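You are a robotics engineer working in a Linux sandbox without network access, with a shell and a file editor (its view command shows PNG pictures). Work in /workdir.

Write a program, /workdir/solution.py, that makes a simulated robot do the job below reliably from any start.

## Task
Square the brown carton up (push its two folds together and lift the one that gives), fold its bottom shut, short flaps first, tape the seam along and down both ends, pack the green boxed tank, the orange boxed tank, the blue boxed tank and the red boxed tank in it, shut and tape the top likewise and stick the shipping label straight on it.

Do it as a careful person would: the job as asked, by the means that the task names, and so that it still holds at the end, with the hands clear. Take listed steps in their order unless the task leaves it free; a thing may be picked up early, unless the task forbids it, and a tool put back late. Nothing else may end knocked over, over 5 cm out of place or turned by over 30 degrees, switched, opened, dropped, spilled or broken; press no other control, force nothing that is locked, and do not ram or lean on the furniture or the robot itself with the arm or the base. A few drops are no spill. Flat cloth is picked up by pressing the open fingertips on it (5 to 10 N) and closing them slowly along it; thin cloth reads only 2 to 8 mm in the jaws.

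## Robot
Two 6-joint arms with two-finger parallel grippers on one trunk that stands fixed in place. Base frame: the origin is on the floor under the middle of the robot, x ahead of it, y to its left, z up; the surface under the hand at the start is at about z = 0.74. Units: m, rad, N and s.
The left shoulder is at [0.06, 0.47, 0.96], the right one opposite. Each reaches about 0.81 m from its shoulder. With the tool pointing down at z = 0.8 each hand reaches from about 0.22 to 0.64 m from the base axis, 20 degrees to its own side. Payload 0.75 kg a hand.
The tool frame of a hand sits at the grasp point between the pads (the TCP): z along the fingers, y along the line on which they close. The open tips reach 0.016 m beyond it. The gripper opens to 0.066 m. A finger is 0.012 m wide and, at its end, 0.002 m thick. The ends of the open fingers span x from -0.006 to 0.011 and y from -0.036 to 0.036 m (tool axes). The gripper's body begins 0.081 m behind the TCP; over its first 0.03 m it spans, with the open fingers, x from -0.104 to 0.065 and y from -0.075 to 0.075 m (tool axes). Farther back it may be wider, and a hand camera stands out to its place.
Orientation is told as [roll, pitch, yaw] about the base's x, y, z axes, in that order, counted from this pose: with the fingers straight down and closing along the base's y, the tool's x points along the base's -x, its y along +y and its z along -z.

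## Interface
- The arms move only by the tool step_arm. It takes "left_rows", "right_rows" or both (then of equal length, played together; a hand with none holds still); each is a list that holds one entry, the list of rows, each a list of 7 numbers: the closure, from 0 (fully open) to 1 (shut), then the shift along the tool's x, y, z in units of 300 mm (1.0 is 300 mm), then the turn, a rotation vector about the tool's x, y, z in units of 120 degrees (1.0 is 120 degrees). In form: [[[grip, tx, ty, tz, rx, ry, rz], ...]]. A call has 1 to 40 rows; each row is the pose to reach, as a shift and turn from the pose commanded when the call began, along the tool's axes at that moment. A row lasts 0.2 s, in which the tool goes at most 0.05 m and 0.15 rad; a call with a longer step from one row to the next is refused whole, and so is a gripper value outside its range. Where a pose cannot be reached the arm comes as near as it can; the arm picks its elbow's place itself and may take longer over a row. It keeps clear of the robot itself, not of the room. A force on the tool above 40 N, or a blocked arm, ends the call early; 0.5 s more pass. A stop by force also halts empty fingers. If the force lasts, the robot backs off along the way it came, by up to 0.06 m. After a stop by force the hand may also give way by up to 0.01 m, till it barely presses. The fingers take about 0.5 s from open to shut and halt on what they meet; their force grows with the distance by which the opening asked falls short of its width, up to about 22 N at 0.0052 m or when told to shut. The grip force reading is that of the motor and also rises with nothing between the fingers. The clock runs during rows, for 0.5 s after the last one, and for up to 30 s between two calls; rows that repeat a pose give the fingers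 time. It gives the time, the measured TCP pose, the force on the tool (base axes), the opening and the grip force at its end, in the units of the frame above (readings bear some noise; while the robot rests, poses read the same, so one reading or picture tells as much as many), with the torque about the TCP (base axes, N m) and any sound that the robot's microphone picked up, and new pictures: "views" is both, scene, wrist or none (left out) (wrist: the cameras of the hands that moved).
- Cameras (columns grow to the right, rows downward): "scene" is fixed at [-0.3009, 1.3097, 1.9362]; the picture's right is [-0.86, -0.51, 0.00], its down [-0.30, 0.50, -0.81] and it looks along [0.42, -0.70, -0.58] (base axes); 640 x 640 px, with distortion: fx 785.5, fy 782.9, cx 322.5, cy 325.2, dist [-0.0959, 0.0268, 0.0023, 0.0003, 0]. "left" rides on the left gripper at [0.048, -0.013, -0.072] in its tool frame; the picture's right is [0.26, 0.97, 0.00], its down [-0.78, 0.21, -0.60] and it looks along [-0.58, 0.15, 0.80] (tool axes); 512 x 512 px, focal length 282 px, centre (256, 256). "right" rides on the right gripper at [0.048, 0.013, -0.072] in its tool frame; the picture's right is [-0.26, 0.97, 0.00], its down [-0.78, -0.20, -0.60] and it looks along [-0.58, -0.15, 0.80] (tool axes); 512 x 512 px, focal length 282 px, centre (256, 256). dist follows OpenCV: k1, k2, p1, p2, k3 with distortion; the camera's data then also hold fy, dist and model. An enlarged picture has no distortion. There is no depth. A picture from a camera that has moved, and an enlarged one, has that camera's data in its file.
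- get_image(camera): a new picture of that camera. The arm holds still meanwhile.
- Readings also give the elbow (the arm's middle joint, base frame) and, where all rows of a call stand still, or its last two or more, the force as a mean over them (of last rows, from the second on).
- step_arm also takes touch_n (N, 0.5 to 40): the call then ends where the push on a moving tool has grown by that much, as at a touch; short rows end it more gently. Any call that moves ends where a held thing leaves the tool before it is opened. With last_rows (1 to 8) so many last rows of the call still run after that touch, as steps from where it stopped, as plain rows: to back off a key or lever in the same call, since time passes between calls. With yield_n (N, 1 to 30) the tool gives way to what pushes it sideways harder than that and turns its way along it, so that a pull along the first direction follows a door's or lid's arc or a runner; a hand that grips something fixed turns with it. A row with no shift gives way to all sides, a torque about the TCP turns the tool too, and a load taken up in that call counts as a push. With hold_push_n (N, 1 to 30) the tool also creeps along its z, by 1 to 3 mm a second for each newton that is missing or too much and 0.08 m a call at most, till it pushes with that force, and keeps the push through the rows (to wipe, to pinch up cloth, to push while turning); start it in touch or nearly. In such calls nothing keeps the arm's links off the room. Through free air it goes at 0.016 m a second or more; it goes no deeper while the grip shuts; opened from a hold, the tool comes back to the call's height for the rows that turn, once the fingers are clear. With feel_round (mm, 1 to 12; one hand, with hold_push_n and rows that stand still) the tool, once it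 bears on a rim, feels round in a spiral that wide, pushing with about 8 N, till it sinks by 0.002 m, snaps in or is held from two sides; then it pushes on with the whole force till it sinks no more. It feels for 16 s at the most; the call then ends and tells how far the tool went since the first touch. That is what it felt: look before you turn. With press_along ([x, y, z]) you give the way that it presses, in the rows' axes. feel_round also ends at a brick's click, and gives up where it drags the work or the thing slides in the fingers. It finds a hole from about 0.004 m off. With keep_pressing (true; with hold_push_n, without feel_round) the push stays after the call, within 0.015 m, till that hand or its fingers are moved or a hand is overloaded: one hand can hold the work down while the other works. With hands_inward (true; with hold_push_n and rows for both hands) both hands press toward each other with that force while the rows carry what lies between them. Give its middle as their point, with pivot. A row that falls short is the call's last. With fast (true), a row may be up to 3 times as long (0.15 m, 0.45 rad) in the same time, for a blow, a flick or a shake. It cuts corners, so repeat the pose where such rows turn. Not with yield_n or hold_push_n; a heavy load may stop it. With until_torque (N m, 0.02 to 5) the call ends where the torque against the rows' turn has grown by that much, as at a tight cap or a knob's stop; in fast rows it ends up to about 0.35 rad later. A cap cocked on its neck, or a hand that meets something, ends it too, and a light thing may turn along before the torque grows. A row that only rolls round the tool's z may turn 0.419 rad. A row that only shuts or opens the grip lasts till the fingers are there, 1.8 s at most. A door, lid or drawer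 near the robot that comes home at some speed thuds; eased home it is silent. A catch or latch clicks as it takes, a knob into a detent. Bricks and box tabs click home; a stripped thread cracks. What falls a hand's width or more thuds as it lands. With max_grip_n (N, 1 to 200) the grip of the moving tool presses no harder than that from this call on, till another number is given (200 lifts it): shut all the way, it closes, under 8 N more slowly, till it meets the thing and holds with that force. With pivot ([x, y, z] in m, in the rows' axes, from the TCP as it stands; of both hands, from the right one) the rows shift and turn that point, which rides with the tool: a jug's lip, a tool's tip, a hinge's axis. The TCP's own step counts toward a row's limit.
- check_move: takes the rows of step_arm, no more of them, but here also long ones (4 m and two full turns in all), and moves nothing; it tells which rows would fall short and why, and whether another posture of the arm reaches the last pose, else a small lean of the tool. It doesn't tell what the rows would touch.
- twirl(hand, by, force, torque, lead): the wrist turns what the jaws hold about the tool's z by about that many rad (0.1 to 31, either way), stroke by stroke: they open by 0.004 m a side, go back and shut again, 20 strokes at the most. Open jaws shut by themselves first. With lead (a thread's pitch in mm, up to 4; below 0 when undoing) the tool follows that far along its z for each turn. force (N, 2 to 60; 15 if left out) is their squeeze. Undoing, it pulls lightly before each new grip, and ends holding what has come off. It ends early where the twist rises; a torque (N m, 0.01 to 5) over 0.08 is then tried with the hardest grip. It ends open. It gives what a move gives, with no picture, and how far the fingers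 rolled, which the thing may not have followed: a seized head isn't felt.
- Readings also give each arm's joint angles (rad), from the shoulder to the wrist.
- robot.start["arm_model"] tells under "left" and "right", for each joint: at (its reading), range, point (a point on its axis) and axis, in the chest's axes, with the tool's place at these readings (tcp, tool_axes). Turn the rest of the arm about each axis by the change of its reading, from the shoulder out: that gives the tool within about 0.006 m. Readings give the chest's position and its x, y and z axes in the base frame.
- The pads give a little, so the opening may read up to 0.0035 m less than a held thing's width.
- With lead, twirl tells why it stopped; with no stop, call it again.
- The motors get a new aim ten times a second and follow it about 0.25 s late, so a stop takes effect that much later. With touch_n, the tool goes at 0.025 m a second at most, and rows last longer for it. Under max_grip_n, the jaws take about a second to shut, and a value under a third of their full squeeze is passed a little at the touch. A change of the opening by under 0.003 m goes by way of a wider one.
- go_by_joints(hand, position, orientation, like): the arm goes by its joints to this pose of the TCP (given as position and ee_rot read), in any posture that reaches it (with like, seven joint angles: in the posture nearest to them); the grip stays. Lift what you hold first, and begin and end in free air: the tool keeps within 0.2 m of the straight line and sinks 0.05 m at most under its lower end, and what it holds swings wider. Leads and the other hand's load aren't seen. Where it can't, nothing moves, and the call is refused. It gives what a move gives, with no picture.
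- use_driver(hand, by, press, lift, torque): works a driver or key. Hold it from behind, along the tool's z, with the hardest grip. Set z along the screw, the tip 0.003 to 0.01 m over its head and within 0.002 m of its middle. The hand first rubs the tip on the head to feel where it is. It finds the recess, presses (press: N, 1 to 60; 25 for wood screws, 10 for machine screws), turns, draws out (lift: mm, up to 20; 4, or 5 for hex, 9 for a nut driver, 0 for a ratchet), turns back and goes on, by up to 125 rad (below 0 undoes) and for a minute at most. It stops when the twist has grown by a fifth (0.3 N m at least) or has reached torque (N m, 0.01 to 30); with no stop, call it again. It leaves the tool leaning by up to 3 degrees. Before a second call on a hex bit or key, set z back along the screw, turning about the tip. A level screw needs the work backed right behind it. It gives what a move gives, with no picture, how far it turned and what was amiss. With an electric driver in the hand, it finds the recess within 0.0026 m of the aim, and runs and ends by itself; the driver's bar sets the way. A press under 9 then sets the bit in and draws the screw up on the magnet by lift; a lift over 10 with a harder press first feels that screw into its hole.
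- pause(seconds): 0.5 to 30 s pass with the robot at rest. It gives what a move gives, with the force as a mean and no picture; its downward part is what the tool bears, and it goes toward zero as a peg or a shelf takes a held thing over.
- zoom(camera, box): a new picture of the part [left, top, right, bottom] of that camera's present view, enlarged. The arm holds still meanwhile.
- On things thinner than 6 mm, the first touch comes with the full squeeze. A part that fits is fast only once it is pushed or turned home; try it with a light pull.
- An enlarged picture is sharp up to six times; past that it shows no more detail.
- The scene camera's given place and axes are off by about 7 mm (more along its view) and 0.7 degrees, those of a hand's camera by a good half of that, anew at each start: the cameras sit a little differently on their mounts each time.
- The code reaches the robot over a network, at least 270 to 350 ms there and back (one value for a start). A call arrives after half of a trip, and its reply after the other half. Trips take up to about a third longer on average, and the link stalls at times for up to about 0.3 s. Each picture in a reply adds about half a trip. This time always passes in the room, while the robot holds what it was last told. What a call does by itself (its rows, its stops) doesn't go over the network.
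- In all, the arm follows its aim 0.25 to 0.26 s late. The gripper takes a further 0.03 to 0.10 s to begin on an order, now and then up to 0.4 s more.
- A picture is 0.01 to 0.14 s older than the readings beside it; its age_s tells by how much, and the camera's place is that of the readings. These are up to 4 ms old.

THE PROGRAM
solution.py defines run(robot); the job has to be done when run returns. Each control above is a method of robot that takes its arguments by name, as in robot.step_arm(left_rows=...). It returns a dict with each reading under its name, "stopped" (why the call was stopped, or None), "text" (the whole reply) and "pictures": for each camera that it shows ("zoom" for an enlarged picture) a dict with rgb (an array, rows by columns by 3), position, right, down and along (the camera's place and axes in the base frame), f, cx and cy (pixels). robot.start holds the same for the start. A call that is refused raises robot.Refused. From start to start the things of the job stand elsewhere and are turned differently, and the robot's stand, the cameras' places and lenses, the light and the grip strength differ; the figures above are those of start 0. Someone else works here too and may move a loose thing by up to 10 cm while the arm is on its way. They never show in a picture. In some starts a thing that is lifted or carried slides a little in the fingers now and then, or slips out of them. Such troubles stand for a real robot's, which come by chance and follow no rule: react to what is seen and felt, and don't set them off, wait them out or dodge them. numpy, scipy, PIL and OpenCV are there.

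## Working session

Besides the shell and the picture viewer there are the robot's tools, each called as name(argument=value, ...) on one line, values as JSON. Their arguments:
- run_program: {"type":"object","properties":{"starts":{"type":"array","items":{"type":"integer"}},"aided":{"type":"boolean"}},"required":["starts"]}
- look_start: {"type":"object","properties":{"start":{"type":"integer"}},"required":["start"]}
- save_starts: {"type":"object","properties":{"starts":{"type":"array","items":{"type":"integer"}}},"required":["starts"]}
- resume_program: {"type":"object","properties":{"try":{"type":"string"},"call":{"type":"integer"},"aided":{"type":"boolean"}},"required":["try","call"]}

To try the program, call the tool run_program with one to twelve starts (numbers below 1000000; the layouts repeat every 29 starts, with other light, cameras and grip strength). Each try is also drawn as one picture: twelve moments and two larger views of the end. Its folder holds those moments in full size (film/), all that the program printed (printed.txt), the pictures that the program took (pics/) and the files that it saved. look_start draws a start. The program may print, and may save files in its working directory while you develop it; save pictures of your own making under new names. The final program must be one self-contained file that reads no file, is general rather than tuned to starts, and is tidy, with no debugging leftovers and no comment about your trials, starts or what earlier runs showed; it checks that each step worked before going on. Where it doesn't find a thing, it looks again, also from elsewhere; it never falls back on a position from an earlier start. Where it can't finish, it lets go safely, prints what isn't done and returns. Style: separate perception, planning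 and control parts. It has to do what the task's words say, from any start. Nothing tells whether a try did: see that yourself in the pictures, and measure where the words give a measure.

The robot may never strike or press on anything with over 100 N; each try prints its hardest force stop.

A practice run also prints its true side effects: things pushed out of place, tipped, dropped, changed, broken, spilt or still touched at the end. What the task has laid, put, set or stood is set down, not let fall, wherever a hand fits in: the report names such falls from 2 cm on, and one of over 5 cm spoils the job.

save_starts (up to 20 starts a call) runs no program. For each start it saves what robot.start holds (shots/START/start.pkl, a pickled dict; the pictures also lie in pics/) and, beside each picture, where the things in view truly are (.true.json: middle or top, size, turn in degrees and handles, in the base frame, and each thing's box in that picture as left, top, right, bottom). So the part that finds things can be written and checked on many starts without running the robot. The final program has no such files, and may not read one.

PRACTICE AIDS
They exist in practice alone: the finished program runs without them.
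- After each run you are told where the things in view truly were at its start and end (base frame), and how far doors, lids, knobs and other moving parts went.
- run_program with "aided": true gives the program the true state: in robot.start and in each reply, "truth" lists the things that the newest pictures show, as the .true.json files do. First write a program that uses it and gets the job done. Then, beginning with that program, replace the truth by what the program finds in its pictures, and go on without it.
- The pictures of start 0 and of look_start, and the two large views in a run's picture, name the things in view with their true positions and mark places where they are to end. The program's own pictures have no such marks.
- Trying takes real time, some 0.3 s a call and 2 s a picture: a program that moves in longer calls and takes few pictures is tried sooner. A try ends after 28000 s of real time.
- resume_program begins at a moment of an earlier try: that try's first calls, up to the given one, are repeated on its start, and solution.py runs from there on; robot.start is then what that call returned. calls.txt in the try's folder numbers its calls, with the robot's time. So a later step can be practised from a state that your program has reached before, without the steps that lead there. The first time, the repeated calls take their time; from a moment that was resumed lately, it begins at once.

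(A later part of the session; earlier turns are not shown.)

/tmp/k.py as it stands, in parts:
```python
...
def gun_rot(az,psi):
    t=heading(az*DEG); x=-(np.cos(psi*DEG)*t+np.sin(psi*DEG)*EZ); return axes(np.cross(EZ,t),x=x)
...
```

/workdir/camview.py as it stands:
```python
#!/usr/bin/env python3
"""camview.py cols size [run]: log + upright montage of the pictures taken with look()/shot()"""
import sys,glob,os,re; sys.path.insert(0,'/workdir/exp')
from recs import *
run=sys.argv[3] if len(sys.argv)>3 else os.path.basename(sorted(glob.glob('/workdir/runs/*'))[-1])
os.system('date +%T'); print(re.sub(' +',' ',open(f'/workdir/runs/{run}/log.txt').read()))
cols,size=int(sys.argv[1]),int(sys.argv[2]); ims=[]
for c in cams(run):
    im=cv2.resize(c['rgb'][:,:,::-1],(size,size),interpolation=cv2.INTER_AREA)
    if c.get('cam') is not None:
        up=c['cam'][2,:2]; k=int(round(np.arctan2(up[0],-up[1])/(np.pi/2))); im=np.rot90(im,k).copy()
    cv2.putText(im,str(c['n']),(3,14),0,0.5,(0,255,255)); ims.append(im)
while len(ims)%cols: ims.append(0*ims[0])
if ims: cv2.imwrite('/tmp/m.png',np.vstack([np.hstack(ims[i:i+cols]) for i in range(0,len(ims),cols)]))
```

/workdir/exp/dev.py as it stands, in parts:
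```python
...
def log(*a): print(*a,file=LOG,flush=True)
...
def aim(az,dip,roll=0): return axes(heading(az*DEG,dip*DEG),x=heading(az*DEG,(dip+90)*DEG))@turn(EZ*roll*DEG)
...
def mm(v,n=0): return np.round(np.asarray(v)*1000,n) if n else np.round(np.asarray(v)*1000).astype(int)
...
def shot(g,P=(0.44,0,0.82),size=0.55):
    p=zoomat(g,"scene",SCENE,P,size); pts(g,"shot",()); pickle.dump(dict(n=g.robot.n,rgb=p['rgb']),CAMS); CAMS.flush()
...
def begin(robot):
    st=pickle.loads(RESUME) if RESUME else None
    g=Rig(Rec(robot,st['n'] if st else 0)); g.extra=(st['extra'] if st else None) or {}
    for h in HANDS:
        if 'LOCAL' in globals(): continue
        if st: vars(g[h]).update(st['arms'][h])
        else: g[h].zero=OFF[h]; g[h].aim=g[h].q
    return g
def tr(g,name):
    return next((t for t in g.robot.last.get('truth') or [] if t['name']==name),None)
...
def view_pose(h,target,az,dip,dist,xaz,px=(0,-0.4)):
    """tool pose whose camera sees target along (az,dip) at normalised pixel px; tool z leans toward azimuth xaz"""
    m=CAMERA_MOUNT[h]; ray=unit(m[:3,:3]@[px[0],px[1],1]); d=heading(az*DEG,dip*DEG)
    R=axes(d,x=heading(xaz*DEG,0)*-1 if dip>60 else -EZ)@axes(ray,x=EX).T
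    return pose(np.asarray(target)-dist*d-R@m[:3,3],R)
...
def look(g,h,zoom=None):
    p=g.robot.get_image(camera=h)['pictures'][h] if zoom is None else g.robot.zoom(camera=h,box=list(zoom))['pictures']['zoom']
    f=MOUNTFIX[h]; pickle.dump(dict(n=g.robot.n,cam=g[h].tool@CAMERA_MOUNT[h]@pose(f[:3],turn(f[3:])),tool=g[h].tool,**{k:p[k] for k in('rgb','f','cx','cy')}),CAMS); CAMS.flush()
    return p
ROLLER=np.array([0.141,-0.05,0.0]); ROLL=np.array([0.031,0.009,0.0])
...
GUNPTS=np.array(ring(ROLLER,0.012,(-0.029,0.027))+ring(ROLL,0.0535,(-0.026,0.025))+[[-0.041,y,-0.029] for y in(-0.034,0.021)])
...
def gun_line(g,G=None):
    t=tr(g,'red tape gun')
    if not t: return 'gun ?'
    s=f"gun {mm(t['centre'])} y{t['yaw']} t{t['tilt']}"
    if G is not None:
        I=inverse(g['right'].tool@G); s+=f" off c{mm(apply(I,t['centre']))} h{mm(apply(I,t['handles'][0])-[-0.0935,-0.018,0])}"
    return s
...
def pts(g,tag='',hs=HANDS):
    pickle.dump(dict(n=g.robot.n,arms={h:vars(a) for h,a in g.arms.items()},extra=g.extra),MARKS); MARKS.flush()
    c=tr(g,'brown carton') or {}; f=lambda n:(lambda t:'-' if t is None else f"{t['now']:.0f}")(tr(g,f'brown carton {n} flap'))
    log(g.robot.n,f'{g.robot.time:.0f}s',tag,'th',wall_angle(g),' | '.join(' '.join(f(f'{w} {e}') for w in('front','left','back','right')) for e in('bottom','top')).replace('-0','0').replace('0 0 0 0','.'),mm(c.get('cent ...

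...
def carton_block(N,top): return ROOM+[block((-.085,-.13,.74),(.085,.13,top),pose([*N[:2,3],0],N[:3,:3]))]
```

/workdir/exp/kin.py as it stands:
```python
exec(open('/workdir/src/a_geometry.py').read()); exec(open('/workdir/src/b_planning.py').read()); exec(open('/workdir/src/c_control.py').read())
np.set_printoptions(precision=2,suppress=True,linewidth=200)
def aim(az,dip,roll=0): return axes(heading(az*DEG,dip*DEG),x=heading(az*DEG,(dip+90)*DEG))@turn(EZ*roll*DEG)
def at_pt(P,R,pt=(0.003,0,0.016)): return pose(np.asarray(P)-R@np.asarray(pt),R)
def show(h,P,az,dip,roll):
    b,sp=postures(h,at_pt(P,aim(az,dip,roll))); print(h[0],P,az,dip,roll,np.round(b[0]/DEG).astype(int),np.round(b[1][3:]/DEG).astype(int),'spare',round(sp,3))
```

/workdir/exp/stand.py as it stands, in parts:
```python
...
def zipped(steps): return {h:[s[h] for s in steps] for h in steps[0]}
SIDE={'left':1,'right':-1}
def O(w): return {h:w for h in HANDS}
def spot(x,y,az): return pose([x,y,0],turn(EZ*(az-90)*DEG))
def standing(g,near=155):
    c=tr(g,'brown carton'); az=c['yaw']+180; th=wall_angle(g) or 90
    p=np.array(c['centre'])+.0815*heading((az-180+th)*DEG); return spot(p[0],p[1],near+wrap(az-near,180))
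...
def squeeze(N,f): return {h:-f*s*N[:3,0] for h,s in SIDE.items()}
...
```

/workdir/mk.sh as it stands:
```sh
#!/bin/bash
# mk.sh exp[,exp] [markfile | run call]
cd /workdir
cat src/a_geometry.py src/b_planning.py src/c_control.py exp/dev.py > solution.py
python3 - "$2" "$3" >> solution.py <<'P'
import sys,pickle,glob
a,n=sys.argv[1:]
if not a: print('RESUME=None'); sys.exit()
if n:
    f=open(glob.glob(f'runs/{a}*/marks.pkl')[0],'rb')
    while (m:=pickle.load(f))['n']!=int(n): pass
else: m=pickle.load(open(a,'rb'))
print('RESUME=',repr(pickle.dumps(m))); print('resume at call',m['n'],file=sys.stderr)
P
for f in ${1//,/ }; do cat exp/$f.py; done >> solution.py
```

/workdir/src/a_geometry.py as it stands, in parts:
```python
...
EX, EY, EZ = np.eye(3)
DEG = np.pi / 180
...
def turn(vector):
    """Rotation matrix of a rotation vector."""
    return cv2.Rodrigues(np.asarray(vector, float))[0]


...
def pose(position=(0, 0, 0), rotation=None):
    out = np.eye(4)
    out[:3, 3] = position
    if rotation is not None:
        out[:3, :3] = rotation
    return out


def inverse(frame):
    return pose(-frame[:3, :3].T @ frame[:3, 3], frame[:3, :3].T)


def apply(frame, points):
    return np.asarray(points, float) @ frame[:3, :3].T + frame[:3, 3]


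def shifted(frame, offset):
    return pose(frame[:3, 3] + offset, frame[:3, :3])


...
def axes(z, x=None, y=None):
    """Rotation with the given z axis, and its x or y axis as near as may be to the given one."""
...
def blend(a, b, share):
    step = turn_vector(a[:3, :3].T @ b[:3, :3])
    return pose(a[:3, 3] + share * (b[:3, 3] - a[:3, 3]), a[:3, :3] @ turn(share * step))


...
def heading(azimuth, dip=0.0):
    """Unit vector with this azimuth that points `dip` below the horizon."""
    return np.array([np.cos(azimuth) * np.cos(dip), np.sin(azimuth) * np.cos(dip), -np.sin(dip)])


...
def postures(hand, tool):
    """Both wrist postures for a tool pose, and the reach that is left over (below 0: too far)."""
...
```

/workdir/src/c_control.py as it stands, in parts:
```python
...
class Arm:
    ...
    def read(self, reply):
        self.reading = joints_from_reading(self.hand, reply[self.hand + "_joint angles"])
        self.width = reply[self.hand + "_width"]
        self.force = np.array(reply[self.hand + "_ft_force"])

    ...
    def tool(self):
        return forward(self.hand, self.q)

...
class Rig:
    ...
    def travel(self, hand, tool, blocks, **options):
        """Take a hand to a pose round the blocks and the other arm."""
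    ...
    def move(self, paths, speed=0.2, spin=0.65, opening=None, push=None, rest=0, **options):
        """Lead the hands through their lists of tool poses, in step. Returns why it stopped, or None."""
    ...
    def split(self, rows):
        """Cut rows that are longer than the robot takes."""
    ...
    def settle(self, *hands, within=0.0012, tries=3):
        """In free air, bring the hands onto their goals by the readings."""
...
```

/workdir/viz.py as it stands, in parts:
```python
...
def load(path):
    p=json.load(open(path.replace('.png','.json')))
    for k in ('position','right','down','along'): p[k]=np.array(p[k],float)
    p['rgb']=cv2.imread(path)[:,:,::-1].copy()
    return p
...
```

```bash
cd /workdir && cat runs/039_start0/log.txt; tail -3 runs/039_start0/calls.txt; cat runs/022_start0/log.txt runs/023_start0/log.txt | cut -c1-200
```

```text
53 123s one shut th 87.6 88 90 -1 90 | 1 - 0 0 [427  32 871] 158.0 90 l[348 -36 930] F[-2  3  4] r[ 381  -75 1033] F[3 4 0]
55 128s let go th 88.1 48 89 -1 85 | 1 - 1 - [423  31 871] 158.0 90 l[392  23 982] F[-2  1 -3] r[ 323 -131  979] F[0 0 2]
56 130s again th 87.6 86 90 -1 89 | 0 - - 0 [422  28 871] 159.0 90 l[382  -5 931] F[2 0 7] r[ 323 -132  978] F[0 1 1]
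57 134s shut th 87.6 90 90 78 90 | 18 - 0 0 [435  59 867] 159.0 89 l[379  -5 925] F[-2  3 11] r[362 -42 937] F[-6 -7 12]
59 140s shot th 87.6 90 90 78 90 | 18 - 0 0 [435  59 867] 159.0 89
60 142s half open th 87.6 53 89 44 89 | 7 - 0 0 [434  54 871] 159.0 90 l[394  27 990] F[-1  0 -2] r[343 -83 990] F[ 4  3 -2]
61 142s shot th 87.6 53 89 44 89 | 7 - 0 0 [434  54 871] 159.0 90
59 140.0 s zoom
60 142.3 s step_arm
61 142.6 s zoom
22 down 60 roller [522 -22 743] F [1. 1. 7.] Fl [-5.  3. 11.] 0.0248 gun [495   4 902] y1.0 t88 off c[-11  10  -7] h[-5 -8  4]
23 drag roller [460 -31 741] F [4. 4. 2.] Fl [-5.  3. 11.] 0.0254 gun [432  -1 901] y0.0 t87 off c[-13  11  -7] h[-5 -9  3]
MARK laid60 24
25 lift roller [442 -12 783] F [ 6.  4. -9.] Fl [-5.  3. 11.] 0.0218 gun [412   5 932] y4.0 t90 off c[-3  0 -6] h[-3  1  3]
29 down 20 roller [524 -22 743] F [-0.  1.  4.] Fl [-3.  3. 10.] 0.0237 gun [402  -1 841] y3.0 t82 off c[-6  7 -5] h[-2 -5  3]
30 drag roller [452 -32 736] F [ 2.  2. -2.] Fl [-4.  3. 11.] 0.0243 gun [332  -9 837] y2.0 t80 off c[-6 10 -4] h[-1 -6  2]
MARK laid20 31
32 lift roller [443 -13 787] F [  3.   2. -10.] Fl [-3.  2. 10.] 0.0218 gun [326  -3 879] y2.0 t87 off c[ 1 -1 -3] h[0 1 2]
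36 down 125 roller [502 -15 748] F [-2. -0.  2.] Fl [-2.  2.  9.] 0.0229 gun [591  -4 872] y-174.0 t87 off c[-5 -6 -3] h[-6  5 -2]
37 drag roller [478   3 734] F [12.  5. -1.] Fl [-4.  1.  9.] 0.0245 gun [566  11 856] y-175.0 t86 off c[ -5 -12  -3] h[-6 10 -3]
MARK laid125 38
39 lift roller [454   4 778] F [11.  6. -8.] Fl [-3.  2. 10.] 0.0218 gun [543  14 902] y-174.0 t88 off c[-4 -2 -4] h[-5  2 -2]
23 down 81 roller [472  99 759] F [-0.  0. 22.] Fl [-6.  4. 13.] 0.0218 gun [498 112 909] y19.0 t93 off c[-4 -2 -6] h[-3  2  3]
24 drag roller [418  92 750] F [ 4.  4. 14.] Fl [-6.  3. 13.] 0.0254 gun [449 112 912] y7.0 t92 off c[-13  11  -8] h[ -6 -10   5]
MARK laid81 25
26 lift roller [406  95 773] F [ 0. -1. -8.] Fl [-6.  4. 12.] 0.0221 gun [431 114 924] y28.0 t93 off c[-6 -3 -8] h[-6  2  4]
30 down 60 roller [410  99 758] F [-2. -0. 10.] Fl [-3.  3. 12.] 0.0218 gun [375 114 909] y8.0 t92 off c[-6 -1 -7] h[-6  0  5]
31 drag roller [459 100 758] F [-6. -4.  7.] Fl [-4.  3. 11.] 0.0218 gun [424 117 909] y7.0 t92 off c[-7  0 -7] h[-7  1  4]
MARK laid60 32
33 lift roller [458  97 774] F [ 2.  2. -8.] Fl [-5.  3. 12.] 0.0218 gun [427 113 925] y7.0 t92 off c[-6 -1 -7] h[-5  1  3]
37 down 134 roller [418  94 756] F [2. 1. 1.] Fl [-4.  2. 11.] 0.0218 gun [524 106 868] y171.0 t93 off c[-6 -2 -8] h[-5  0  2]
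38 drag roller [410 102 752] F [4. 2. 1.] Fl [-4.  3. 11.] 0.0219 gun [518 111 863] y172.0 t92 off c[-6 -3 -6] h[-7  1  2]
MARK laid134 39
40 lift roller [393 105 782] F [11.  9. -8.] Fl [-3.  2. 12.] 0.0218 gun [498 116 895] y172.0 t93 off c[-6 -1 -7] h[-6  1  2]
```

```bash
cd /workdir && cat > exp/tape.py <<'E'
def sides(N,z,out): return {h:N@at_pt([s*(.083+out),0,z],aim(90+90*s,58,0),[-.002,0,.016]) for h,s in SIDE.items()}
def realign(g,M,N,z,top):
    g.move({},opening=O(.066))
    for h,T in sides(M,z,.025).items(): g.travel(h,T,carton_block(M,top))
    g.move(sides(M,z,0),speed=.04,push=squeeze(M,3)); pts(g,'squeezed')
    g.move(zipped([sides(blend(M,N,k),z+.001,0) for k in(.33,.66,1)]),speed=.08,spin=.4,push=squeeze(N,3))
    g.move(sides(N,z-.002,0)); g.move(sides(N,z,.025),speed=.05,push=squeeze(N,0)); pts(g,'aligned')
LEAN=55
GRIP=at_pt([-.043,-.0185,-.011],aim(0,LEAN,0))
GUNBALLS=np.array([[.031,.009,0,.06],[.137,-.043,0,.032],[.095,-.025,0,.035],[-.09,-.018,0,.02],[-.135,-.018,0,.02]])
def gst(g,tag):
    G=inverse(GRIP); N=g.extra['N']
    pts(g,tag,('left',)); log('    roller',mm(apply(inverse(N)@g['right'].tool@G,ROLLER)),'F',(g['right'].force@N[:3,:3]).round(),g['right'].width,gun_line(g,G).split('off')[-1])
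def take_gun(g,blocks):
    h='right'; t=tr(g,'red tape gun') or dict(centre=[.459,-.316,.769],yaw=2); G0=pose(t['centre'],turn(EZ*t['yaw']*DEG)); g.extra['G0']=G0
    T=G0@GRIP; g.move({},opening={h:.05}); g.travel(h,shifted(T,.05*EZ),blocks); g.move({h:T},speed=.06); g.settle(h); g.move({},opening={h:0})
    G=inverse(GRIP); R1=gun_rot(150,80); path=[]; grip=T[:3,3]
    for s in np.linspace(0,1,11)[1:]:
        R=blend(G0,pose((0,0,0),R1),s)[:3,:3]; F=pose(grip-R@GRIP[:3,3]+[0.03*s,0.05*s,0],R)
        F[2,3]+=0.74-apply(F,GUNPTS)[:,2].min()+max(0,s-0.65)*0.1
        path.append(F@GRIP)
    g[h].load=(0.33,apply(G,[0.02,-0.01,0])); g[h].cargo=np.c_[apply(G,GUNBALLS[:,:3]),GUNBALLS[:,3]]; g.extra['lift']=[T]+path
    g.move({h:path},spin=0.5); gst(g,'up')
def gun_at(N,y,z,psi,x=0): R=gun_rot(90,psi); return N@pose(np.array([x,y,z])-R@ROLLER,R)@GRIP
def hold(N,x,y,z,dip=60,az=-90): return N@at_pt([x,y,z],aim(az,dip),[.008,0,.016])
def stroke(g,N,top):
    h='right'; N=shifted(N,top*EZ); g.extra['N']=N; t=N[:3,1]; B=carton_block(N,top+.06)
    g.travel(h,gun_at(N,-.17,-.055,108),B); g.travel('left',hold(N,0,.085,.07),B); gst(g,'ready')
    g.move({'left':hold(N,0,.085,.025)},speed=.05,opening={'left':.066}); g.move({'left':hold(N,0,.085,0)},speed=.03,opening={'left':.04},push={'left':-14*EZ}); gst(g,'held')
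    g.move({h:gun_at(N,-.139,-.055,108)},speed=.03); g.move({h:g[h].goal},push={h:3*t},rest=3); gst(g,'pressed'); shot(g,apply(N,[0,-.05,0]),.4)
    g.move({h:gun_at(N,-.139,-.005,108)},speed=.03); gst(g,'climbed')
    g.move({h:[gun_at(N,-.136,.007,104),gun_at(N,-.125,.012,98)]},speed=.03,push={h:2*t-3*EZ}); gst(g,'corner')
    g.move({h:[gun_at(N,-.08,.011,92),gun_at(N,-.01,.011,90)]},speed=.03,push={h:2*t-6*EZ}); gst(g,'middle'); look(g,'left'); look(g,'right'); shot(g,apply(N,[0,-.05,0]),.4)
    g.move({'left':[hold(N,0,.085,.06)]},speed=.05,push={'left':0*EZ},opening={'left':.066}); gst(g,'let go')
    g.travel('left',view_pose('left',apply(N,[0,-.08,0]),-100,40,.22,-90),B); look(g,'left',(106,0,406,300))
E
cat > exp/s3.py <<'E'
def run(robot):
  g=begin(robot)
  try:
    N=spot(.42,-.06,140); realign(g,standing(g),N,.885,.98); N=standing(g); g.extra['N']=N; log(N[:2,3])
    take_gun(g,carton_block(N,.98)); stroke(g,N,.925)
  except Exception: log(traceback.format_exc(limit=-2))
E
./mk.sh stand,tape,s3 039 60 && ./loc.py 0 'at=(.401,-.021,-21,90,90)' 'flaps=[53,80,44,80]' t=14:60:8 v=20,35,0.8 2>&1 | tail -60
```

```text
66 15s squeezed th 89.1 53 97 37 97 | . [373 -98 870] -21 90 l[433 63 882] F[1 5 1] r[ 371 -104 884] F[-2 -5 2]
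69 19s aligned th 92.2 53 97 37 97 | . [ 364 -121 870] -40 90 l[476 39 879] F[0 0 0] r[ 346 -146 881] F[0 0 0]
[ 0.414 -0.0566]
74 32s up th 92.2 53 97 37 97 | . [ 364 -121 870] -40 90 l[476 39 880] F[0 0 0]
 roller [-156 -168 786] F [ 0. 0. -3.] 0.022 c[ 0 0 -4] h[0 0 2]
76 38s ready th 92.2 53 97 37 97 | . [ 364 -121 870] -40 90 l[349 -7 998] F[0 0 0]
 roller [ 1 -170 -54] F [ 0. 0. -3.] 0.0221 c[ 1 0 -4] h[0 0 1]
78 42s held th 92.2 90 97 37 97 | . [ 366 -106 870] -43 90 l[349 -2 924] F[-3 6 18]
 roller [ 1 -170 -54] F [ 0. 0. -3.] 0.0221 c[ 1 0 -4] h[1 0 1]
80 45s pressed th 92.2 90 97 37 97 | . [ 366 -107 870] -43 90 l[349 -4 924] F[ 0 2 13]
 roller [ 0 -138 -57] F [ 0. -1. -3.] 0.022 c[ 1 0 -4] h[1 0 1]
81 45s shot th 92.2 90 97 37 97 | . [ 366 -107 870] -43 90
82 48s climbed th 92.2 90 97 37 97 | . [ 366 -107 870] -43 90 l[349 -4 924] F[ 0 1 13]
 roller [ 1 -138 -7] F [ 0. -1. -3.] 0.022 c[ 1 0 -4] h[1 0 1]
83 51s corner th 92.2 90 97 37 97 | . [ 366 -107 870] -43 90 l[349 -4 924] F[ 0 1 13]
 roller [ -4 -133 4] F [-0. -2. -2.] 0.022 c[ 1 0 -4] h[ 1 -1 0]
84 56s middle th 92.1 90 97 37 97 | . [ 365 -106 870] -43 90 l[349 -4 924] F[ 0 1 14]
 roller [ 0 2 11] F [ 0. -1. 3.] 0.022 c[ 2 0 -2] h[ 1 0 -3]
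87 56s shot th 92.1 90 97 37 97 | . [ 365 -106 870] -43 90
88 59s let go th 92.1 90 97 31 97 | 2 0 0 0 [ 364 -107 870] -43 90 l[351 -5 988] F[0 0 0]
 roller [ 0 2 12] F [-0. -1. 3.] 0.022 c[ 2 -1 -2] h[ 2 -1 -3]
CONTACTS feeder~gun.roller@27.0-29.4 right~WHIRL@27.1-27.3 carton~gun.roller@44.2-61.7
MOVED carton 13 gun 383 label 28
sim 62s wall 9sresume at call 60
```

View /tmp/m.png

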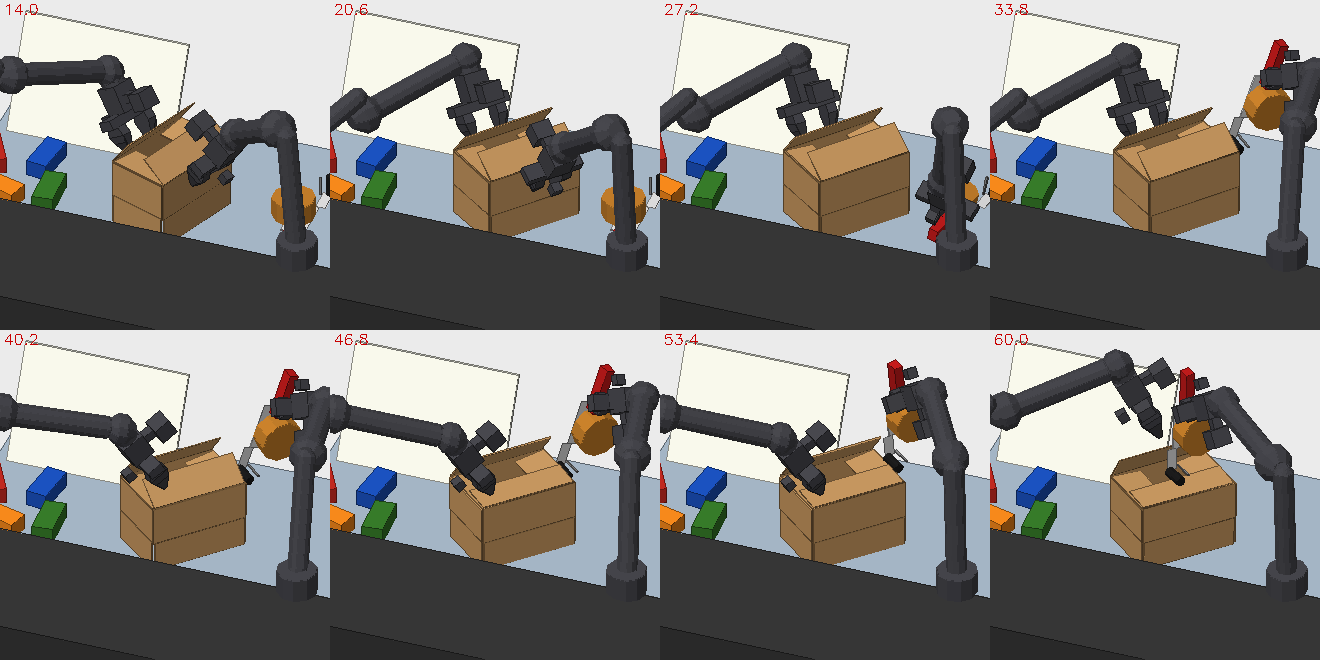

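```bash
cd /workdir && python3 -c "
import json
L=json.load(open('sim/layouts.json'))
for k,v in L.items(): print(k,v['room'],v['gun'],v['label'],v['carton'])
"; grep -n "WHIRL" sim/replica.py | cut -c1-300
```

```text
0 [0.0, 0.0] [[0.459, -0.316, 0.769], 2.0] [[0.555, -0.45, 0.815], -90.0] [[0.44, 0.07, 0.742], -90.0]
1 [0.05, -0.05] [[0.509, -0.366, 0.769], 2] [[0.602, -0.51, 0.815], -105.0] [[0.43, 0.015, 0.742], -75.0]
2 [0, -0.05] [[0.459, -0.366, 0.769], 2] [[0.596, -0.482, 0.815], -89.0] [[0.462, 0.034, 0.742], -101.0]
3 [0.05, 0] [[0.509, -0.316, 0.769], 2] [[0.721, -0.443, 0.815], -100.0] [[0.441, 0.073, 0.742], -78.0]
4 [0.05, -0.1] [[0.509, -0.41600000000000004, 0.769], 2] [[0.605, -0.55, 0.815], -90.0] [[0.49, -0.03, 0.742], -90.0]
5 [0.0, 0.0] [[0.459, -0.316, 0.769], 2] [[0.473, -0.457, 0.815], -103.0] [[0.362, 0.092, 0.742], -88.0]
6 [0.05, 0] [[0.509, -0.316, 0.769], 2] [[0.605, -0.45, 0.815], -90.0] [[0.49, 0.07, 0.742], -90.0]
7 [0.0, 0.0] [[0.459, -0.316, 0.769], 2.0] [[0.555, -0.45, 0.815], -90.0] [[0.44, 0.07, 0.742], -90.0]
8 [0, 0] [[0.459, -0.316, 0.769], 2] [[0.677, -0.507, 0.815], -104.0] [[0.447, 0.01, 0.742], -87.0]
9 [0.0, 0.0] [[0.459, -0.316, 0.769], 2] [[0.555, -0.45, 0.815], -90.0] [[0.44, 0.07, 0.742], -90.0]
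141:                if jump>0.5: s.bad(h,'WHIRL')
```

```bash
cd /workdir && cat > /tmp/k2.py <<'E'
exec(open('/workdir/exp/kin.py').read())
ROLLER=np.array([0.141,-0.05,0.0])
def gun_rot(az,psi):
    t=heading(az*DEG); x=-(np.cos(psi*DEG)*t+np.sin(psi*DEG)*EZ); return axes(np.cross(EZ,t),x=x)
def fmt(T,w):
    b,sp=postures('right',T); return '%4d %3d %4d %2d|'%(*(b[w][3:]/DEG),sp*100)
for lean,w in((88,0),(88,1),(75,0),(65,0),(55,0)):
  iG=at_pt([-.048,-.0185,-.009],aim(0,lean,0))
  print('lean',lean,w,'pick',*[fmt(pose([x,y,.769],turn(EZ*2*DEG))@iG,w) for x in(.459,.509) for y in(-.316,-.416)])
  for az,cx,cy in((140,.42,-.06),(155,.41,-.06),(170,.41,-.08),(180,.41,-.1)):
      t=heading(az*DEG)
      for top in(.925,.847):
       print(' ',az,top,*[fmt(pose(np.r_[cx,cy,top]+y*t+z*EZ-gun_rot(az,psi)@ROLLER,gun_rot(az,psi))@iG,w) for y,z,psi in((-.15,-.055,100),(-.125,.012,90),(0,.012,85),(.06,.012,60),(.125,.012,35),(.14,-.055,30),(.145,-.055,60))])
E
python3 /tmp/k2.py
```

```text
lean 88 0 pick   -1  37   19 23|    0  34    3 25|    0  43   17 18|    0  40    2 20|
  140 0.925  127  45   51 18|  125  33   48 19|  168  23    5 22| -138  31  -66 21| -120  46 -103 16| -125  53  -99 16| -131  44  -67 20|
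  140 0.847  135  53   39 19|  138  42   31 21|  172  37    0 25| -149  42  -52 23| -128  52  -90 18| -130  59  -89 16| -139  53  -56 21|
  155 0.925  108  52   68 12|  105  46   65 13|  126  34   41 21|  176  26  -26 25| -143  40  -83 25| -145  54  -81 25| -158  41  -45 27|
  155 0.847  115  57   56 12|  116  50   49 16|  139  44   25 24|  177  42  -28 28| -151  53  -72 26| -149  65  -73 25| -163  55  -39 28|
  170 0.925   94  64   85  5|   94  61   77  8|  105  53   57 19|  127  39   14 28|  178  38  -53 34| -173  58  -63 36|  160  44  -16 34|
  170 0.847   99  65   74  5|  100  62   64 10|  114  58   41 21|  139  51   -2 31|  178  58  -54 36| -174  77  -61 36|  164  62  -23 35|
  180 0.925   88  74   98  1|   89  72   85  4|   97  66   62 17|  108  56   25 28|  141  44  -26 38|  160  64  -51 42|  130  55    2 37|
  180 0.847   91  74   87  1|   93  72   72  6|  102  69   48 19|  117  63    7 31|  151  64  -42 41|  162  87  -59 42|  138  70  -14 39|
lean 88 1 pick  178 -37 -160 23|  179 -34 -176 25|  179 -43 -162 18|  179 -40 -177 20|
  140 0.925  -52 -45 -128 18|  -54 -33 -131 19|  -11 -23 -174 22|   41 -31  113 21|   59 -46   76 16|   54 -53   80 16|   48 -44  112 20|
  140 0.847  -44 -53 -140 19|  -41 -42 -148 21|   -7 -37 -179 25|   30 -42  127 23|   51 -52   89 18|   49 -59   90 16|   40 -53  123 21|
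  155 0.925  -71 -52 -111 12|  -74 -46 -114 13|  -53 -34 -138 21|   -3 -26  153 25|   36 -40   96 25|   34 -54   98 25|   21 -41  134 27|
  155 0.847  -64 -57 -123 12|  -63 -50 -130 16|  -40 -44 -154 24|   -2 -42  151 28|   28 -53  107 26|   30 -65  106 25|   16 -55  140 28|
  170 0.925  -85 -64  -94  5|  -85 -61 -102  8|  -74 -53 -122 19|  -52 -39 -165 28|   -1 -38  126 34|    6 -58  116 36|  -19 -44  163 34|
  170 0.847  -80 -65 -105  5|  -79 -62 -115 10|  -65 -58 -138 21|  -40 -51  177 31|   -1 -58  125 36|    5 -77  118 36|  -15 -62  156 35|
  180 0.925  -91 -74  -81  1|  -90 -72  -94  4|  -82 -66 -117 17|  -71 -56 -154 28|  -38 -44  153 38|  -19 -64  128 42|  -49 -55 -177 37|
  180 0.847  -88 -74  -92  1|  -86 -72 -107  6|  -77 -69 -131 19|  -62 -63 -172 31|  -28 -64  137 41|  -17 -87  120 42|  -41 -70  165 39|
lean 75 0 pick  -16  20   36 27|   -3  15    7 30|  -11  24   28 23|   -2  21    5 25|
  140 0.925   99  36   78 16|   84  25   89 16|  101   2   72 19|  -94  29 -107 18|  -95  52 -125 13| -102  57 -117 13| -101  40  -94 17|
  140 0.847  114  39   58 18|  112  27   57 19|  171  15    2 23| -117  33  -81 21| -104  54 -110 14| -108  59 -106 13| -114  44  -77 18|
  155 0.925   85  49   90  9|   78  42   91 11|   87  23   81 18| -125  11  -82 22| -111  42 -110 22| -120  52 -100 22| -125  29  -75 24|
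  155 0.847   94  49   74 11|   93  41   71 14|  117  26   47 22| -156  23  -50 26| -124  48  -93 24| -127  59  -87 23| -141  39  -56 26|
  170 0.925   75  66  102  3|   74  60   95  6|   82  46   79 16|  108  19   35 26| -140  30  -88 32| -145  50  -81 34|  176  21  -28 32|
  170 0.847   81  63   89  4|   81  58   80  8|   96  46   59 20|  139  29    1 30| -153  46  -72 35| -151  65  -69 35|  178  40  -29 35|
  180 0.925   72  80  117  0|   72  73   99  2|   79  61   78 15|   93  40   43 27|  173  22  -50 38| -169  48  -66 42|  125  31   12 36|
  180 0.847   75  76  102  0|   77  69   85  5|   87  59   62 18|  112  44   18 31|  176  45  -53 41| -172  74  -61 43|  144  46  -11 39|
lean 65 0 pick  -66  10   88 31| -112   2  116 34|  -43  12   61 26|  -17   5   20 29|
  140 0.925   72  36  104 13|   50  30  122 13|    2  16  171 16|  -68  37 -132 15|  -82  60 -138  9|  -88  63 -130  9|  -78  44 -116 14|
  140 0.847   90  34   82 16|   75  23   94 17|   19   2  154 20|  -88  34 -109 18|  -88  59 -124 11|  -93  63 -119 10|  -92  43  -97 16|
  155 0.925   66  52  107  7|   57  46  112  9|   48  27  119 16|  -62  18 -144 19|  -92  48 -127 19| -101  55 -114 20|  -91  29 -108 21|
  155 0.847   75  48   92  9|   70  40   94 12|   78  20   86 20| -109  17  -95 23| -103  50 -109 21| -109  58 -100 20| -114  32  -80 24|
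  170 0.925   61  72  116  1|   59  65  109  4|   62  46   98 14|   48  11   96 24| -108  34 -116 29| -122  49  -97 32| -127  10  -81 29|
  170 0.847   66  66  102  2|   66  58   94  7|   76  41   79 18|  133  11    9 28| -127  42  -91 32| -132  59  -81 33| -160  25  -46 33|
  180 0.925   62  85  121 -2|   60  78  111  1|   64  60   91 13|   70  30   67 26| -125  19 -106 36| -140  43  -87 40|  107  13   34 34|
  180 0.847   63  82  114  0|   64  70   95  3|   72  55   76 16|   99  29   33 30| -153  36  -75 40| -151  64  -69 42|  150  27  -11 38|
lean 55 0 pick -126  19  151 34| -170  19  175 37| -118  14  138 29| -169  12  173 32|
  140 0.925   50  43  125 10|   30  42  142 10|   -1  33  175 13|  -53  49 -147 11|  -72  71 -149  6|  -77  72 -141  6|  -61  52 -132 10|
  140 0.847   63  36  108 13|   41  30  128 14|   -2  18  176 17|  -65  41 -130 15|  -76  68 -136  8|  -80  70 -131  7|  -71  47 -117 13|
  155 0.925   50  60  123  4|   40  55  128  6|   26  38  141 12|  -44  33 -161 16|  -78  57 -139 15|  -87  61 -126 16|  -65  37 -132 18|
  155 0.847   57  52  110  7|   48  45  114  9|   38  25  126 17|  -66  24 -136 20|  -87  56 -123 18|  -93  61 -113 17|  -84  33 -109 21|
  170 0.925   50  84  130 -1|   45  74  122  1|   44  52  115 11|   -3  21  148 21|  -87  43 -134 26| -102  52 -113 29|  -60  18 -146 26|
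  170 0.847   53  73  116  0|   51  62  108  5|   54  42  101 15|  -11   5  157 26| -104  45 -110 30| -113  57  -94 30| -114  17  -90 30|
  180 0.925   53  91  124 -4|   49  90  124 -1|   50  63  104 10|   37  28  100 23|  -90  30 -137 33| -114  46 -106 38|    9   9  134 31|
  180 0.847   53  87  118 -2|   51  75  107  2|   56  55   91 14|   67  18   68 28| -119  36 -103 38| -129  57  -82 40|  170   9  -26 36|
```

```bash
cd /workdir && sed -e 's/for lean,w in.*/for lean,w in((60,0),(52,0),(45,0)):/' -e 's/aim(0,lean,0)/aim(0,lean,180)/' -e 's/for az,cx,cy in.*/for az,cx,cy in((135,.43,-.08),(145,.42,-.08),(155,.41,-.08)):/' /tmp/k2.py > /tmp/k3.py; python3 /tmp/k3.py
```

```text
lean 60 0 pick -109  13  -46 33| -166  11   -8 36|  -89  10  -71 28| -158   5  -18 31|
  135 0.925   60  37  -63 13|   34  33  -41 12|   -8  26    3 15|  -60  46   39 12|  -75  69   33  6|  -80  71   40  6|  -68  51   53 11|
  135 0.847   78  32  -85 16|   53  23  -62 16|  -18  11   14 19|  -73  41   58 15|  -79  66   46  8|  -83  69   50  6|  -78  48   69 13|
  145 0.925   59  47  -65 10|   44  42  -53 10|   18  27  -26 15|  -57  36   34 16|  -79  61   41 12|  -86  64   51 12|  -72  42   56 16|
  145 0.847   71  41  -81 12|   58  33  -71 14|   36  14  -45 19|  -78  30   58 19|  -86  59   55 14|  -91  64   62 13|  -87  39   76 19|
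  155 0.925   58  57  -64  6|   48  52  -60  7|   37  33  -50 14|  -49  25   22 19|  -85  53   46 18|  -94  59   60 19|  -76  32   57 21|
  155 0.847   66  51  -78  8|   59  43  -76 11|   57  23  -72 19|  -83  19   59 23|  -95  53   63 21| -101  60   74 20| -100  32   85 24|
lean 52 0 pick -134  24  -18 35| -172  26   -2 38| -131  19  -27 30| -172  19   -4 33|
  135 0.925   44  44  -47 11|   23  44  -29 10|   -6  39    2 12|  -50  56   30  9|  -68  79   24  3|  -73  79   30  3|  -57  60   43  8|
  135 0.847   56  36  -63 14|   31  31  -40 14|  -10  25    6 16|  -59  48   44 13|  -71  74   37  5|  -75  76   40  4|  -64  53   56 10|
  145 0.925   46  54  -52  7|   31  52  -41  7|    9  39  -18 12|  -47  47   24 13|  -71  69   33  9|  -77  71   42 10|  -59  49   44 13|
  145 0.847   54  46  -65 10|   40  40  -53 11|   14  25  -23 16|  -60  38   42 17|  -76  66   46 11|  -81  69   53 10|  -70  44   60 16|
  155 0.925   46  65  -53  4|   37  60  -49  5|   23  43  -37 12|  -41  37   14 16|  -75  61   38 15|  -83  64   51 16|  -60  40   42 18|
  155 0.847   52  56  -65  6|   44  49  -61  9|   33  30  -48 16|  -58  28   35 20|  -83  58   53 18|  -89  63   64 17|  -77  35   64 21|
lean 45 0 pick -142  36   -8 36| -173  40    0 40| -143  30  -14 32| -174  32   -1 35|
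  135 0.925   34  53  -38  8|   16  55  -23  7|   -6  51    1  9|  -45  66   24  6|  -65  89   14  0|  -69  89   20  0|  -49  68   35  5|
  135 0.847   42  42  -49 12|   21  41  -30 12|   -8  36    4 14|  -50  57   36 10|  -66  83   29  2|  -69  85   31  1|  -54  60   47  8|
  145 0.925   37  62  -43  5|   24  62  -34  5|    5  50  -14  9|  -42  57   19 10|  -66  77   27  6|  -71  77   36  7|  -50  58   35 11|
  145 0.847   43  52  -54  8|   28  48  -42  9|    6  36  -16 14|  -50  47   32 14|  -69  72   39  9|  -74  74   46  8|  -58  50   49 14|
  155 0.925   38  74  -45  2|   29  70  -42  3|   16  53  -29  9|  -37  48   10 14|  -69  68   32 13|  -76  70   44 14|  -50  48   33 16|
  155 0.847   42  62  -56  4|   33  56  -51  7|   20  39  -36 14|  -48  37   25 18|  -74  64   46 15|  -80  67   56 15|  -62  40   50 19|
```

```bash
cd /workdir && python3 - <<'E'
s=open('exp/tape.py').read()
s=s.replace("LEAN=55\nGRIP=at_pt([-.043,-.0185,-.011],aim(0,LEAN,0))","GRIP=at_pt([-.054,-.0185,-.016],aim(0,88,0))")
s=s.replace("R1=gun_rot(150,80); path=[]; grip=T[:3,3]","R1=gun_rot(170,80); path=[shifted(T,[0,.015,.002])]; grip=path[0][:3,3]").replace("[0.03*s,0.05*s,0]","[0.06*s,0.03*s,0]")
open('exp/tape.py','w').write(s)
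E
cat > exp/s3.py <<'E'
def run(robot):
  g=begin(robot)
  try:
    N=standing(g); g.extra['N']=N; log(N[:2,3])
    take_gun(g,carton_block(N,.98)); stroke(g,N,.925)
  except Exception: log(traceback.format_exc(limit=-2))
E
./mk.sh stand,tape,s3 039 60 && ./loc.py 0 'at=(.401,-.021,-21,90,90)' 'flaps=[55,89,55,89]' q=6 2>&1 | tail -60
```

```text
 roller [ -3 -135 6] F [ 0. -2. -1.] 0.022 c[ 4 0 -2] h[3 0 0]
77 42s middle th 90.0 90 90 90 90 | . [370 -98 870] -21 90 l[324 9 924] F[-1 1 13]
 roller [-11 -53 0] F [ 0. -6. 0.] 0.0361 c[-4 21 -3] h[ 9 -13 1]
80 43s shot th 90.0 90 90 90 90 | . [370 -98 870] -21 90
81 45s let go th 92.2 76 90 77 90 | 6 0 -2 0 [309 -70 879] -15 89 l[324 7 988] F[0 0 0]
 roller [ -7 -26 -1] F [ 1. -4. -2.] 0.0276 c[ 6 10 -4] h[10 -6 -1]
CONTACTS feeder~gun.roller@11.4-13.2 carton~gun.roller@29.5-48.5 carton~stand@43.5-48.5
MOVED carton 78 gun 404 label 8
sim 49s wall 8sresume at call 60
```

```bash
cd /workdir && python3 - <<'E'
s=open('exp/tape.py').read()
s=s.replace("[0,.015,.002]","[0,.03,.002]").replace("[0.06*s,0.03*s,0]","[0.08*s,0.02*min(1,2*s),0]")
s=s.replace("g.move({h:[gun_at(N,-.136,.007,104),gun_at(N,-.125,.012,98)]},speed=.03,push={h:2*t-3*EZ}); gst(g,'corner')","g.move({h:[gun_at(N,-.139,.01,106),gun_at(N,-.133,.016,102),gun_at(N,-.118,.015,98)]},speed=.03,push={h:1*t}); gst(g,'corner')")
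open('exp/tape.py','w').write(s)
E
./mk.sh stand,tape,s3 039 60 && ./loc.py 0 'at=(.401,-.021,-21,90,90)' 'flaps=[55,89,55,89]' q=4 2>&1 | tail -60
```

```text
 roller [ 3 -4 15] F [ 0. -1. 4.] 0.022 c[5 0 0] h[4 0 2]
80 43s shot th 90.0 90 90 90 90 | . [372 -97 870] -21 90
81 45s let go th 90.0 90 90 90 90 | 2 0 -1 0 [ 370 -100 870] -21 90 l[326 8 988] F[0 0 0]
 roller [ 3 -2 14] F [ 0. -1. 4.] 0.022 c[4 0 1] h[4 0 2]
CONTACTS feeder~gun.roller@12.0-13.2 carton~gun.roller@29.3-49.5
MOVED gun 415
sim 50s wall 6sresume at call 60
```

resume_program(try="039_start0", call=60, aided=true)

```text
start 0: the program ran to its end; ended at 191 s after 21 calls; force stops 0; side effects: tape gun is still touched; picture: runs/040_start0/film.png
truly, at the start (base frame, m): brown carton middle [0.44, 0.07, 0.742], turned -90.0 degrees; boxed tank middle [0.35, 0.275, 0.761], turned 3.0 degrees; brown carton inside top [0.395, 0.07, 0.823], turned -90.0 degrees; boxed tank middle [0.32, 0.394, 0.761], turned 75.0 degrees; boxed tank middle [0.482, 0.33, 0.761], turned 173.0 degrees; boxed tank middle [0.459, 0.461, 0.761], turned 29.0 degrees; shipping label middle [0.555, -0.45, 0.815], turned -90.0 degrees; brown carton back bottom flap middle [0.349, -0.09, 0.751], turned to 0.0 degrees (shut 90.0, open 0.0); brown carton front bottom flap middle [0.349, 0.07, 0.742], turned to 0.0 degrees (shut 90.0, open 0.0); brown carton left bottom flap middle [0.353, 0.115, 0.748], turned to 0.0 degrees (shut 90.0, open 0.0); brown carton back wall middle [0.44, -0.09, 0.751], turned to 178.0 degrees (shut 90.0, open 0.0); brown carton left wall middle [0.44, 0.115, 0.748], turned to 2.0 degrees (shut 90.0, open 0.0); brown carton back top flap middle [0.531, -0.09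, 0.751], turned to 0.0 degrees (shut 90.0, open 0.0); brown carton front top flap middle [0.531, 0.07, 0.742], turned to 0.0 degrees (shut 90.0, open 0.0); brown carton left top flap middle [0.527, 0.115, 0.748], turned to 0.0 degrees (shut 90.0, open 0.0); spray mask middle [0.375, 0.62, 0.754], turned -89.0 degrees
truly, at the end (base frame, m): brown carton middle [0.434, 0.055, 0.871], turned 158.0 degrees; boxed tank middle [0.35, 0.275, 0.761], turned 3.0 degrees; brown carton inside top [0.403, -0.021, 0.916], turned 158.0 degrees; boxed tank middle [0.32, 0.394, 0.761], turned 75.0 degrees; boxed tank middle [0.482, 0.33, 0.761], turned 173.0 degrees; boxed tank middle [0.459, 0.461, 0.761], turned 29.0 degrees; shipping label middle [0.555, -0.45, 0.815], turned -90.0 degrees; red tape gun middle [0.449, -0.033, 1.076], turned 112.0 degrees; brown carton front bottom flap middle [0.419, 0.017, 0.922], turned to 90.1 degrees (shut 90.0, open 0.0); brown carton left bottom flap middle [0.48, -0.051, 0.918], turned to 90.0 degrees (shut 90.0, open 0.0); brown carton back bottom flap middle [0.381, -0.056, 0.922], turned to 90.3 degrees (shut 90.0, open 0.0); brown carton left wall middle [0.517, -0.068, 0.871], turned to 87.6 degrees (shut 90.0, open 0.0); brown carton right bottom flap middle [0.32, 0.012, 0.918], turned to 90.0 degrees (shut 90.0, open 0.0); brown carton back wall middle [0.366, -0.094, 0.871], turned to 92.4 degrees (shut 90.0, open 0.0); brown carton front top flap middle [0.432, 0.049, 0.78], turned to 7.7 degrees (shut 90.0, open 0.0); brown carton right wall middle [0.283, 0.029, 0.871], turned to 87.6 degrees (shut 90.0, open 0.0)
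truly, parts that move: brown carton back bottom flap turns from 90 (shut) to 0 (open) degrees: 0 at the start, -1.3 to 90.3 on the way, 90.3 at the end; brown carton front bottom flap turns from 90 (shut) to 0 (open) degrees: 0 at the start, 0 to 90.3 on the way, 90.1 at the end; brown carton left bottom flap turns from 90 (shut) to 0 (open) degrees: 0 at the start, 0 to 90 on the way, 90 at the end; brown carton back wall turns from 90 (shut) to 0 (open) degrees: 178 at the start, 91.9 to 178 on the way, 92.4 at the end; brown carton left wall turns from 90 (shut) to 0 (open) degrees: 2 at the start, 2 to 88.1 on the way, 87.6 at the end; brown carton back top flap turns from 90 (shut) to 0 (open) degrees: 0 at the start, 0 to 0 on the way, 0 at the end; brown carton front top flap turns from 90 (shut) to 0 (open) degrees: 0 at the start, -0.6 to 18 on the way, 7.7 at the end; brown carton left top flap turns from 90 (shut) to 0 (open) degrees: 0 at the start, 0 to 0 on the way, 0 at the end
```

```bash
cd /workdir && ./camview.py 3 400
```

```text
01:46:51
[ 0.4016 -0.0208]
65 156s up th 87.6 53 89 44 89 | 7 - - - [434 54 871] 159.0 90 l[396 28 994] F[ 1 0 -2]
 roller [-218 -175 783] F [ 2. -6. -6.] 0.0218 c[-2 1 -5] h[-2 3 2]
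67 164s ready th 87.6 53 89 44 89 | - - - 0 [434 54 871] 159.0 90 l[327 8 997] F[-2 7 -1]
 roller [ 2 -164 -54] F [-5. 6. -4.] 0.0218 c[-2 -1 -6] h[-3 1 0]
69 167s held th 87.6 90 90 90 90 | 7 - - 0 [436 58 871] 158.0 90 l[325 10 926] F[-1 -2 20]
 roller [ 1 -165 -53] F [-5. 5. -3.] 0.0218 c[-2 -2 -7] h[-1 1 -1]
71 171s pressed th 87.6 90 90 90 90 | - - - 0 [436 57 871] 158.0 90 l[324 10 925] F[-1 0 20]
 roller [ -2 -137 -62] F [ 4. -8. -5.] 0.0221 c[-3 0 -6] h[-2 0 0]
72 171s shot th 87.6 90 90 90 90 | - - - 0 [436 57 871] 158.0 90
73 174s climbed th 87.6 90 90 90 90 | 7 - - 0 [436 57 871] 158.0 90 l[325 10 926] F[-1 -1 19]
 roller [ 1 -135 -13] F [-1. -3. -8.] 0.0222 c[-3 2 -5] h[-2 -1 1]
74 177s corner th 87.6 90 90 90 90 | 7 - - 0 [436 57 871] 158.0 90 l[325 10 926] F[-1 -1 19]
 roller [ 2 -112 10] F [ 7. -7. -3.] 0.0218 c[-2 -1 -6] h[-2 0 0]
 NOTE 75 heard: rip, rip, rip
75 183s middle th 87.6 90 90 90 90 | 7 - - 0 [436 57 871] 158.0 90 l[325 10 925] F[-1 -1 19]
 roller [ 2 -1 9] F [ 5. -4. 2.] 0.0218 c[-2 -1 -3] h[-2 0 1]
78 183s shot th 87.6 90 - 90 90 | 7 0 - 0 [436 57 871] 158.0 90
79 186s let go th 87.6 90 - 90 90 | 8 0 - 0 [434 55 871] 158.0 90 l[325 8 986] F[-1 0 -4]
 roller [1 0 8] F [ 4. -4. 0.] 0.0218 c[-2 -1 -3] h[-2 1 0]
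```

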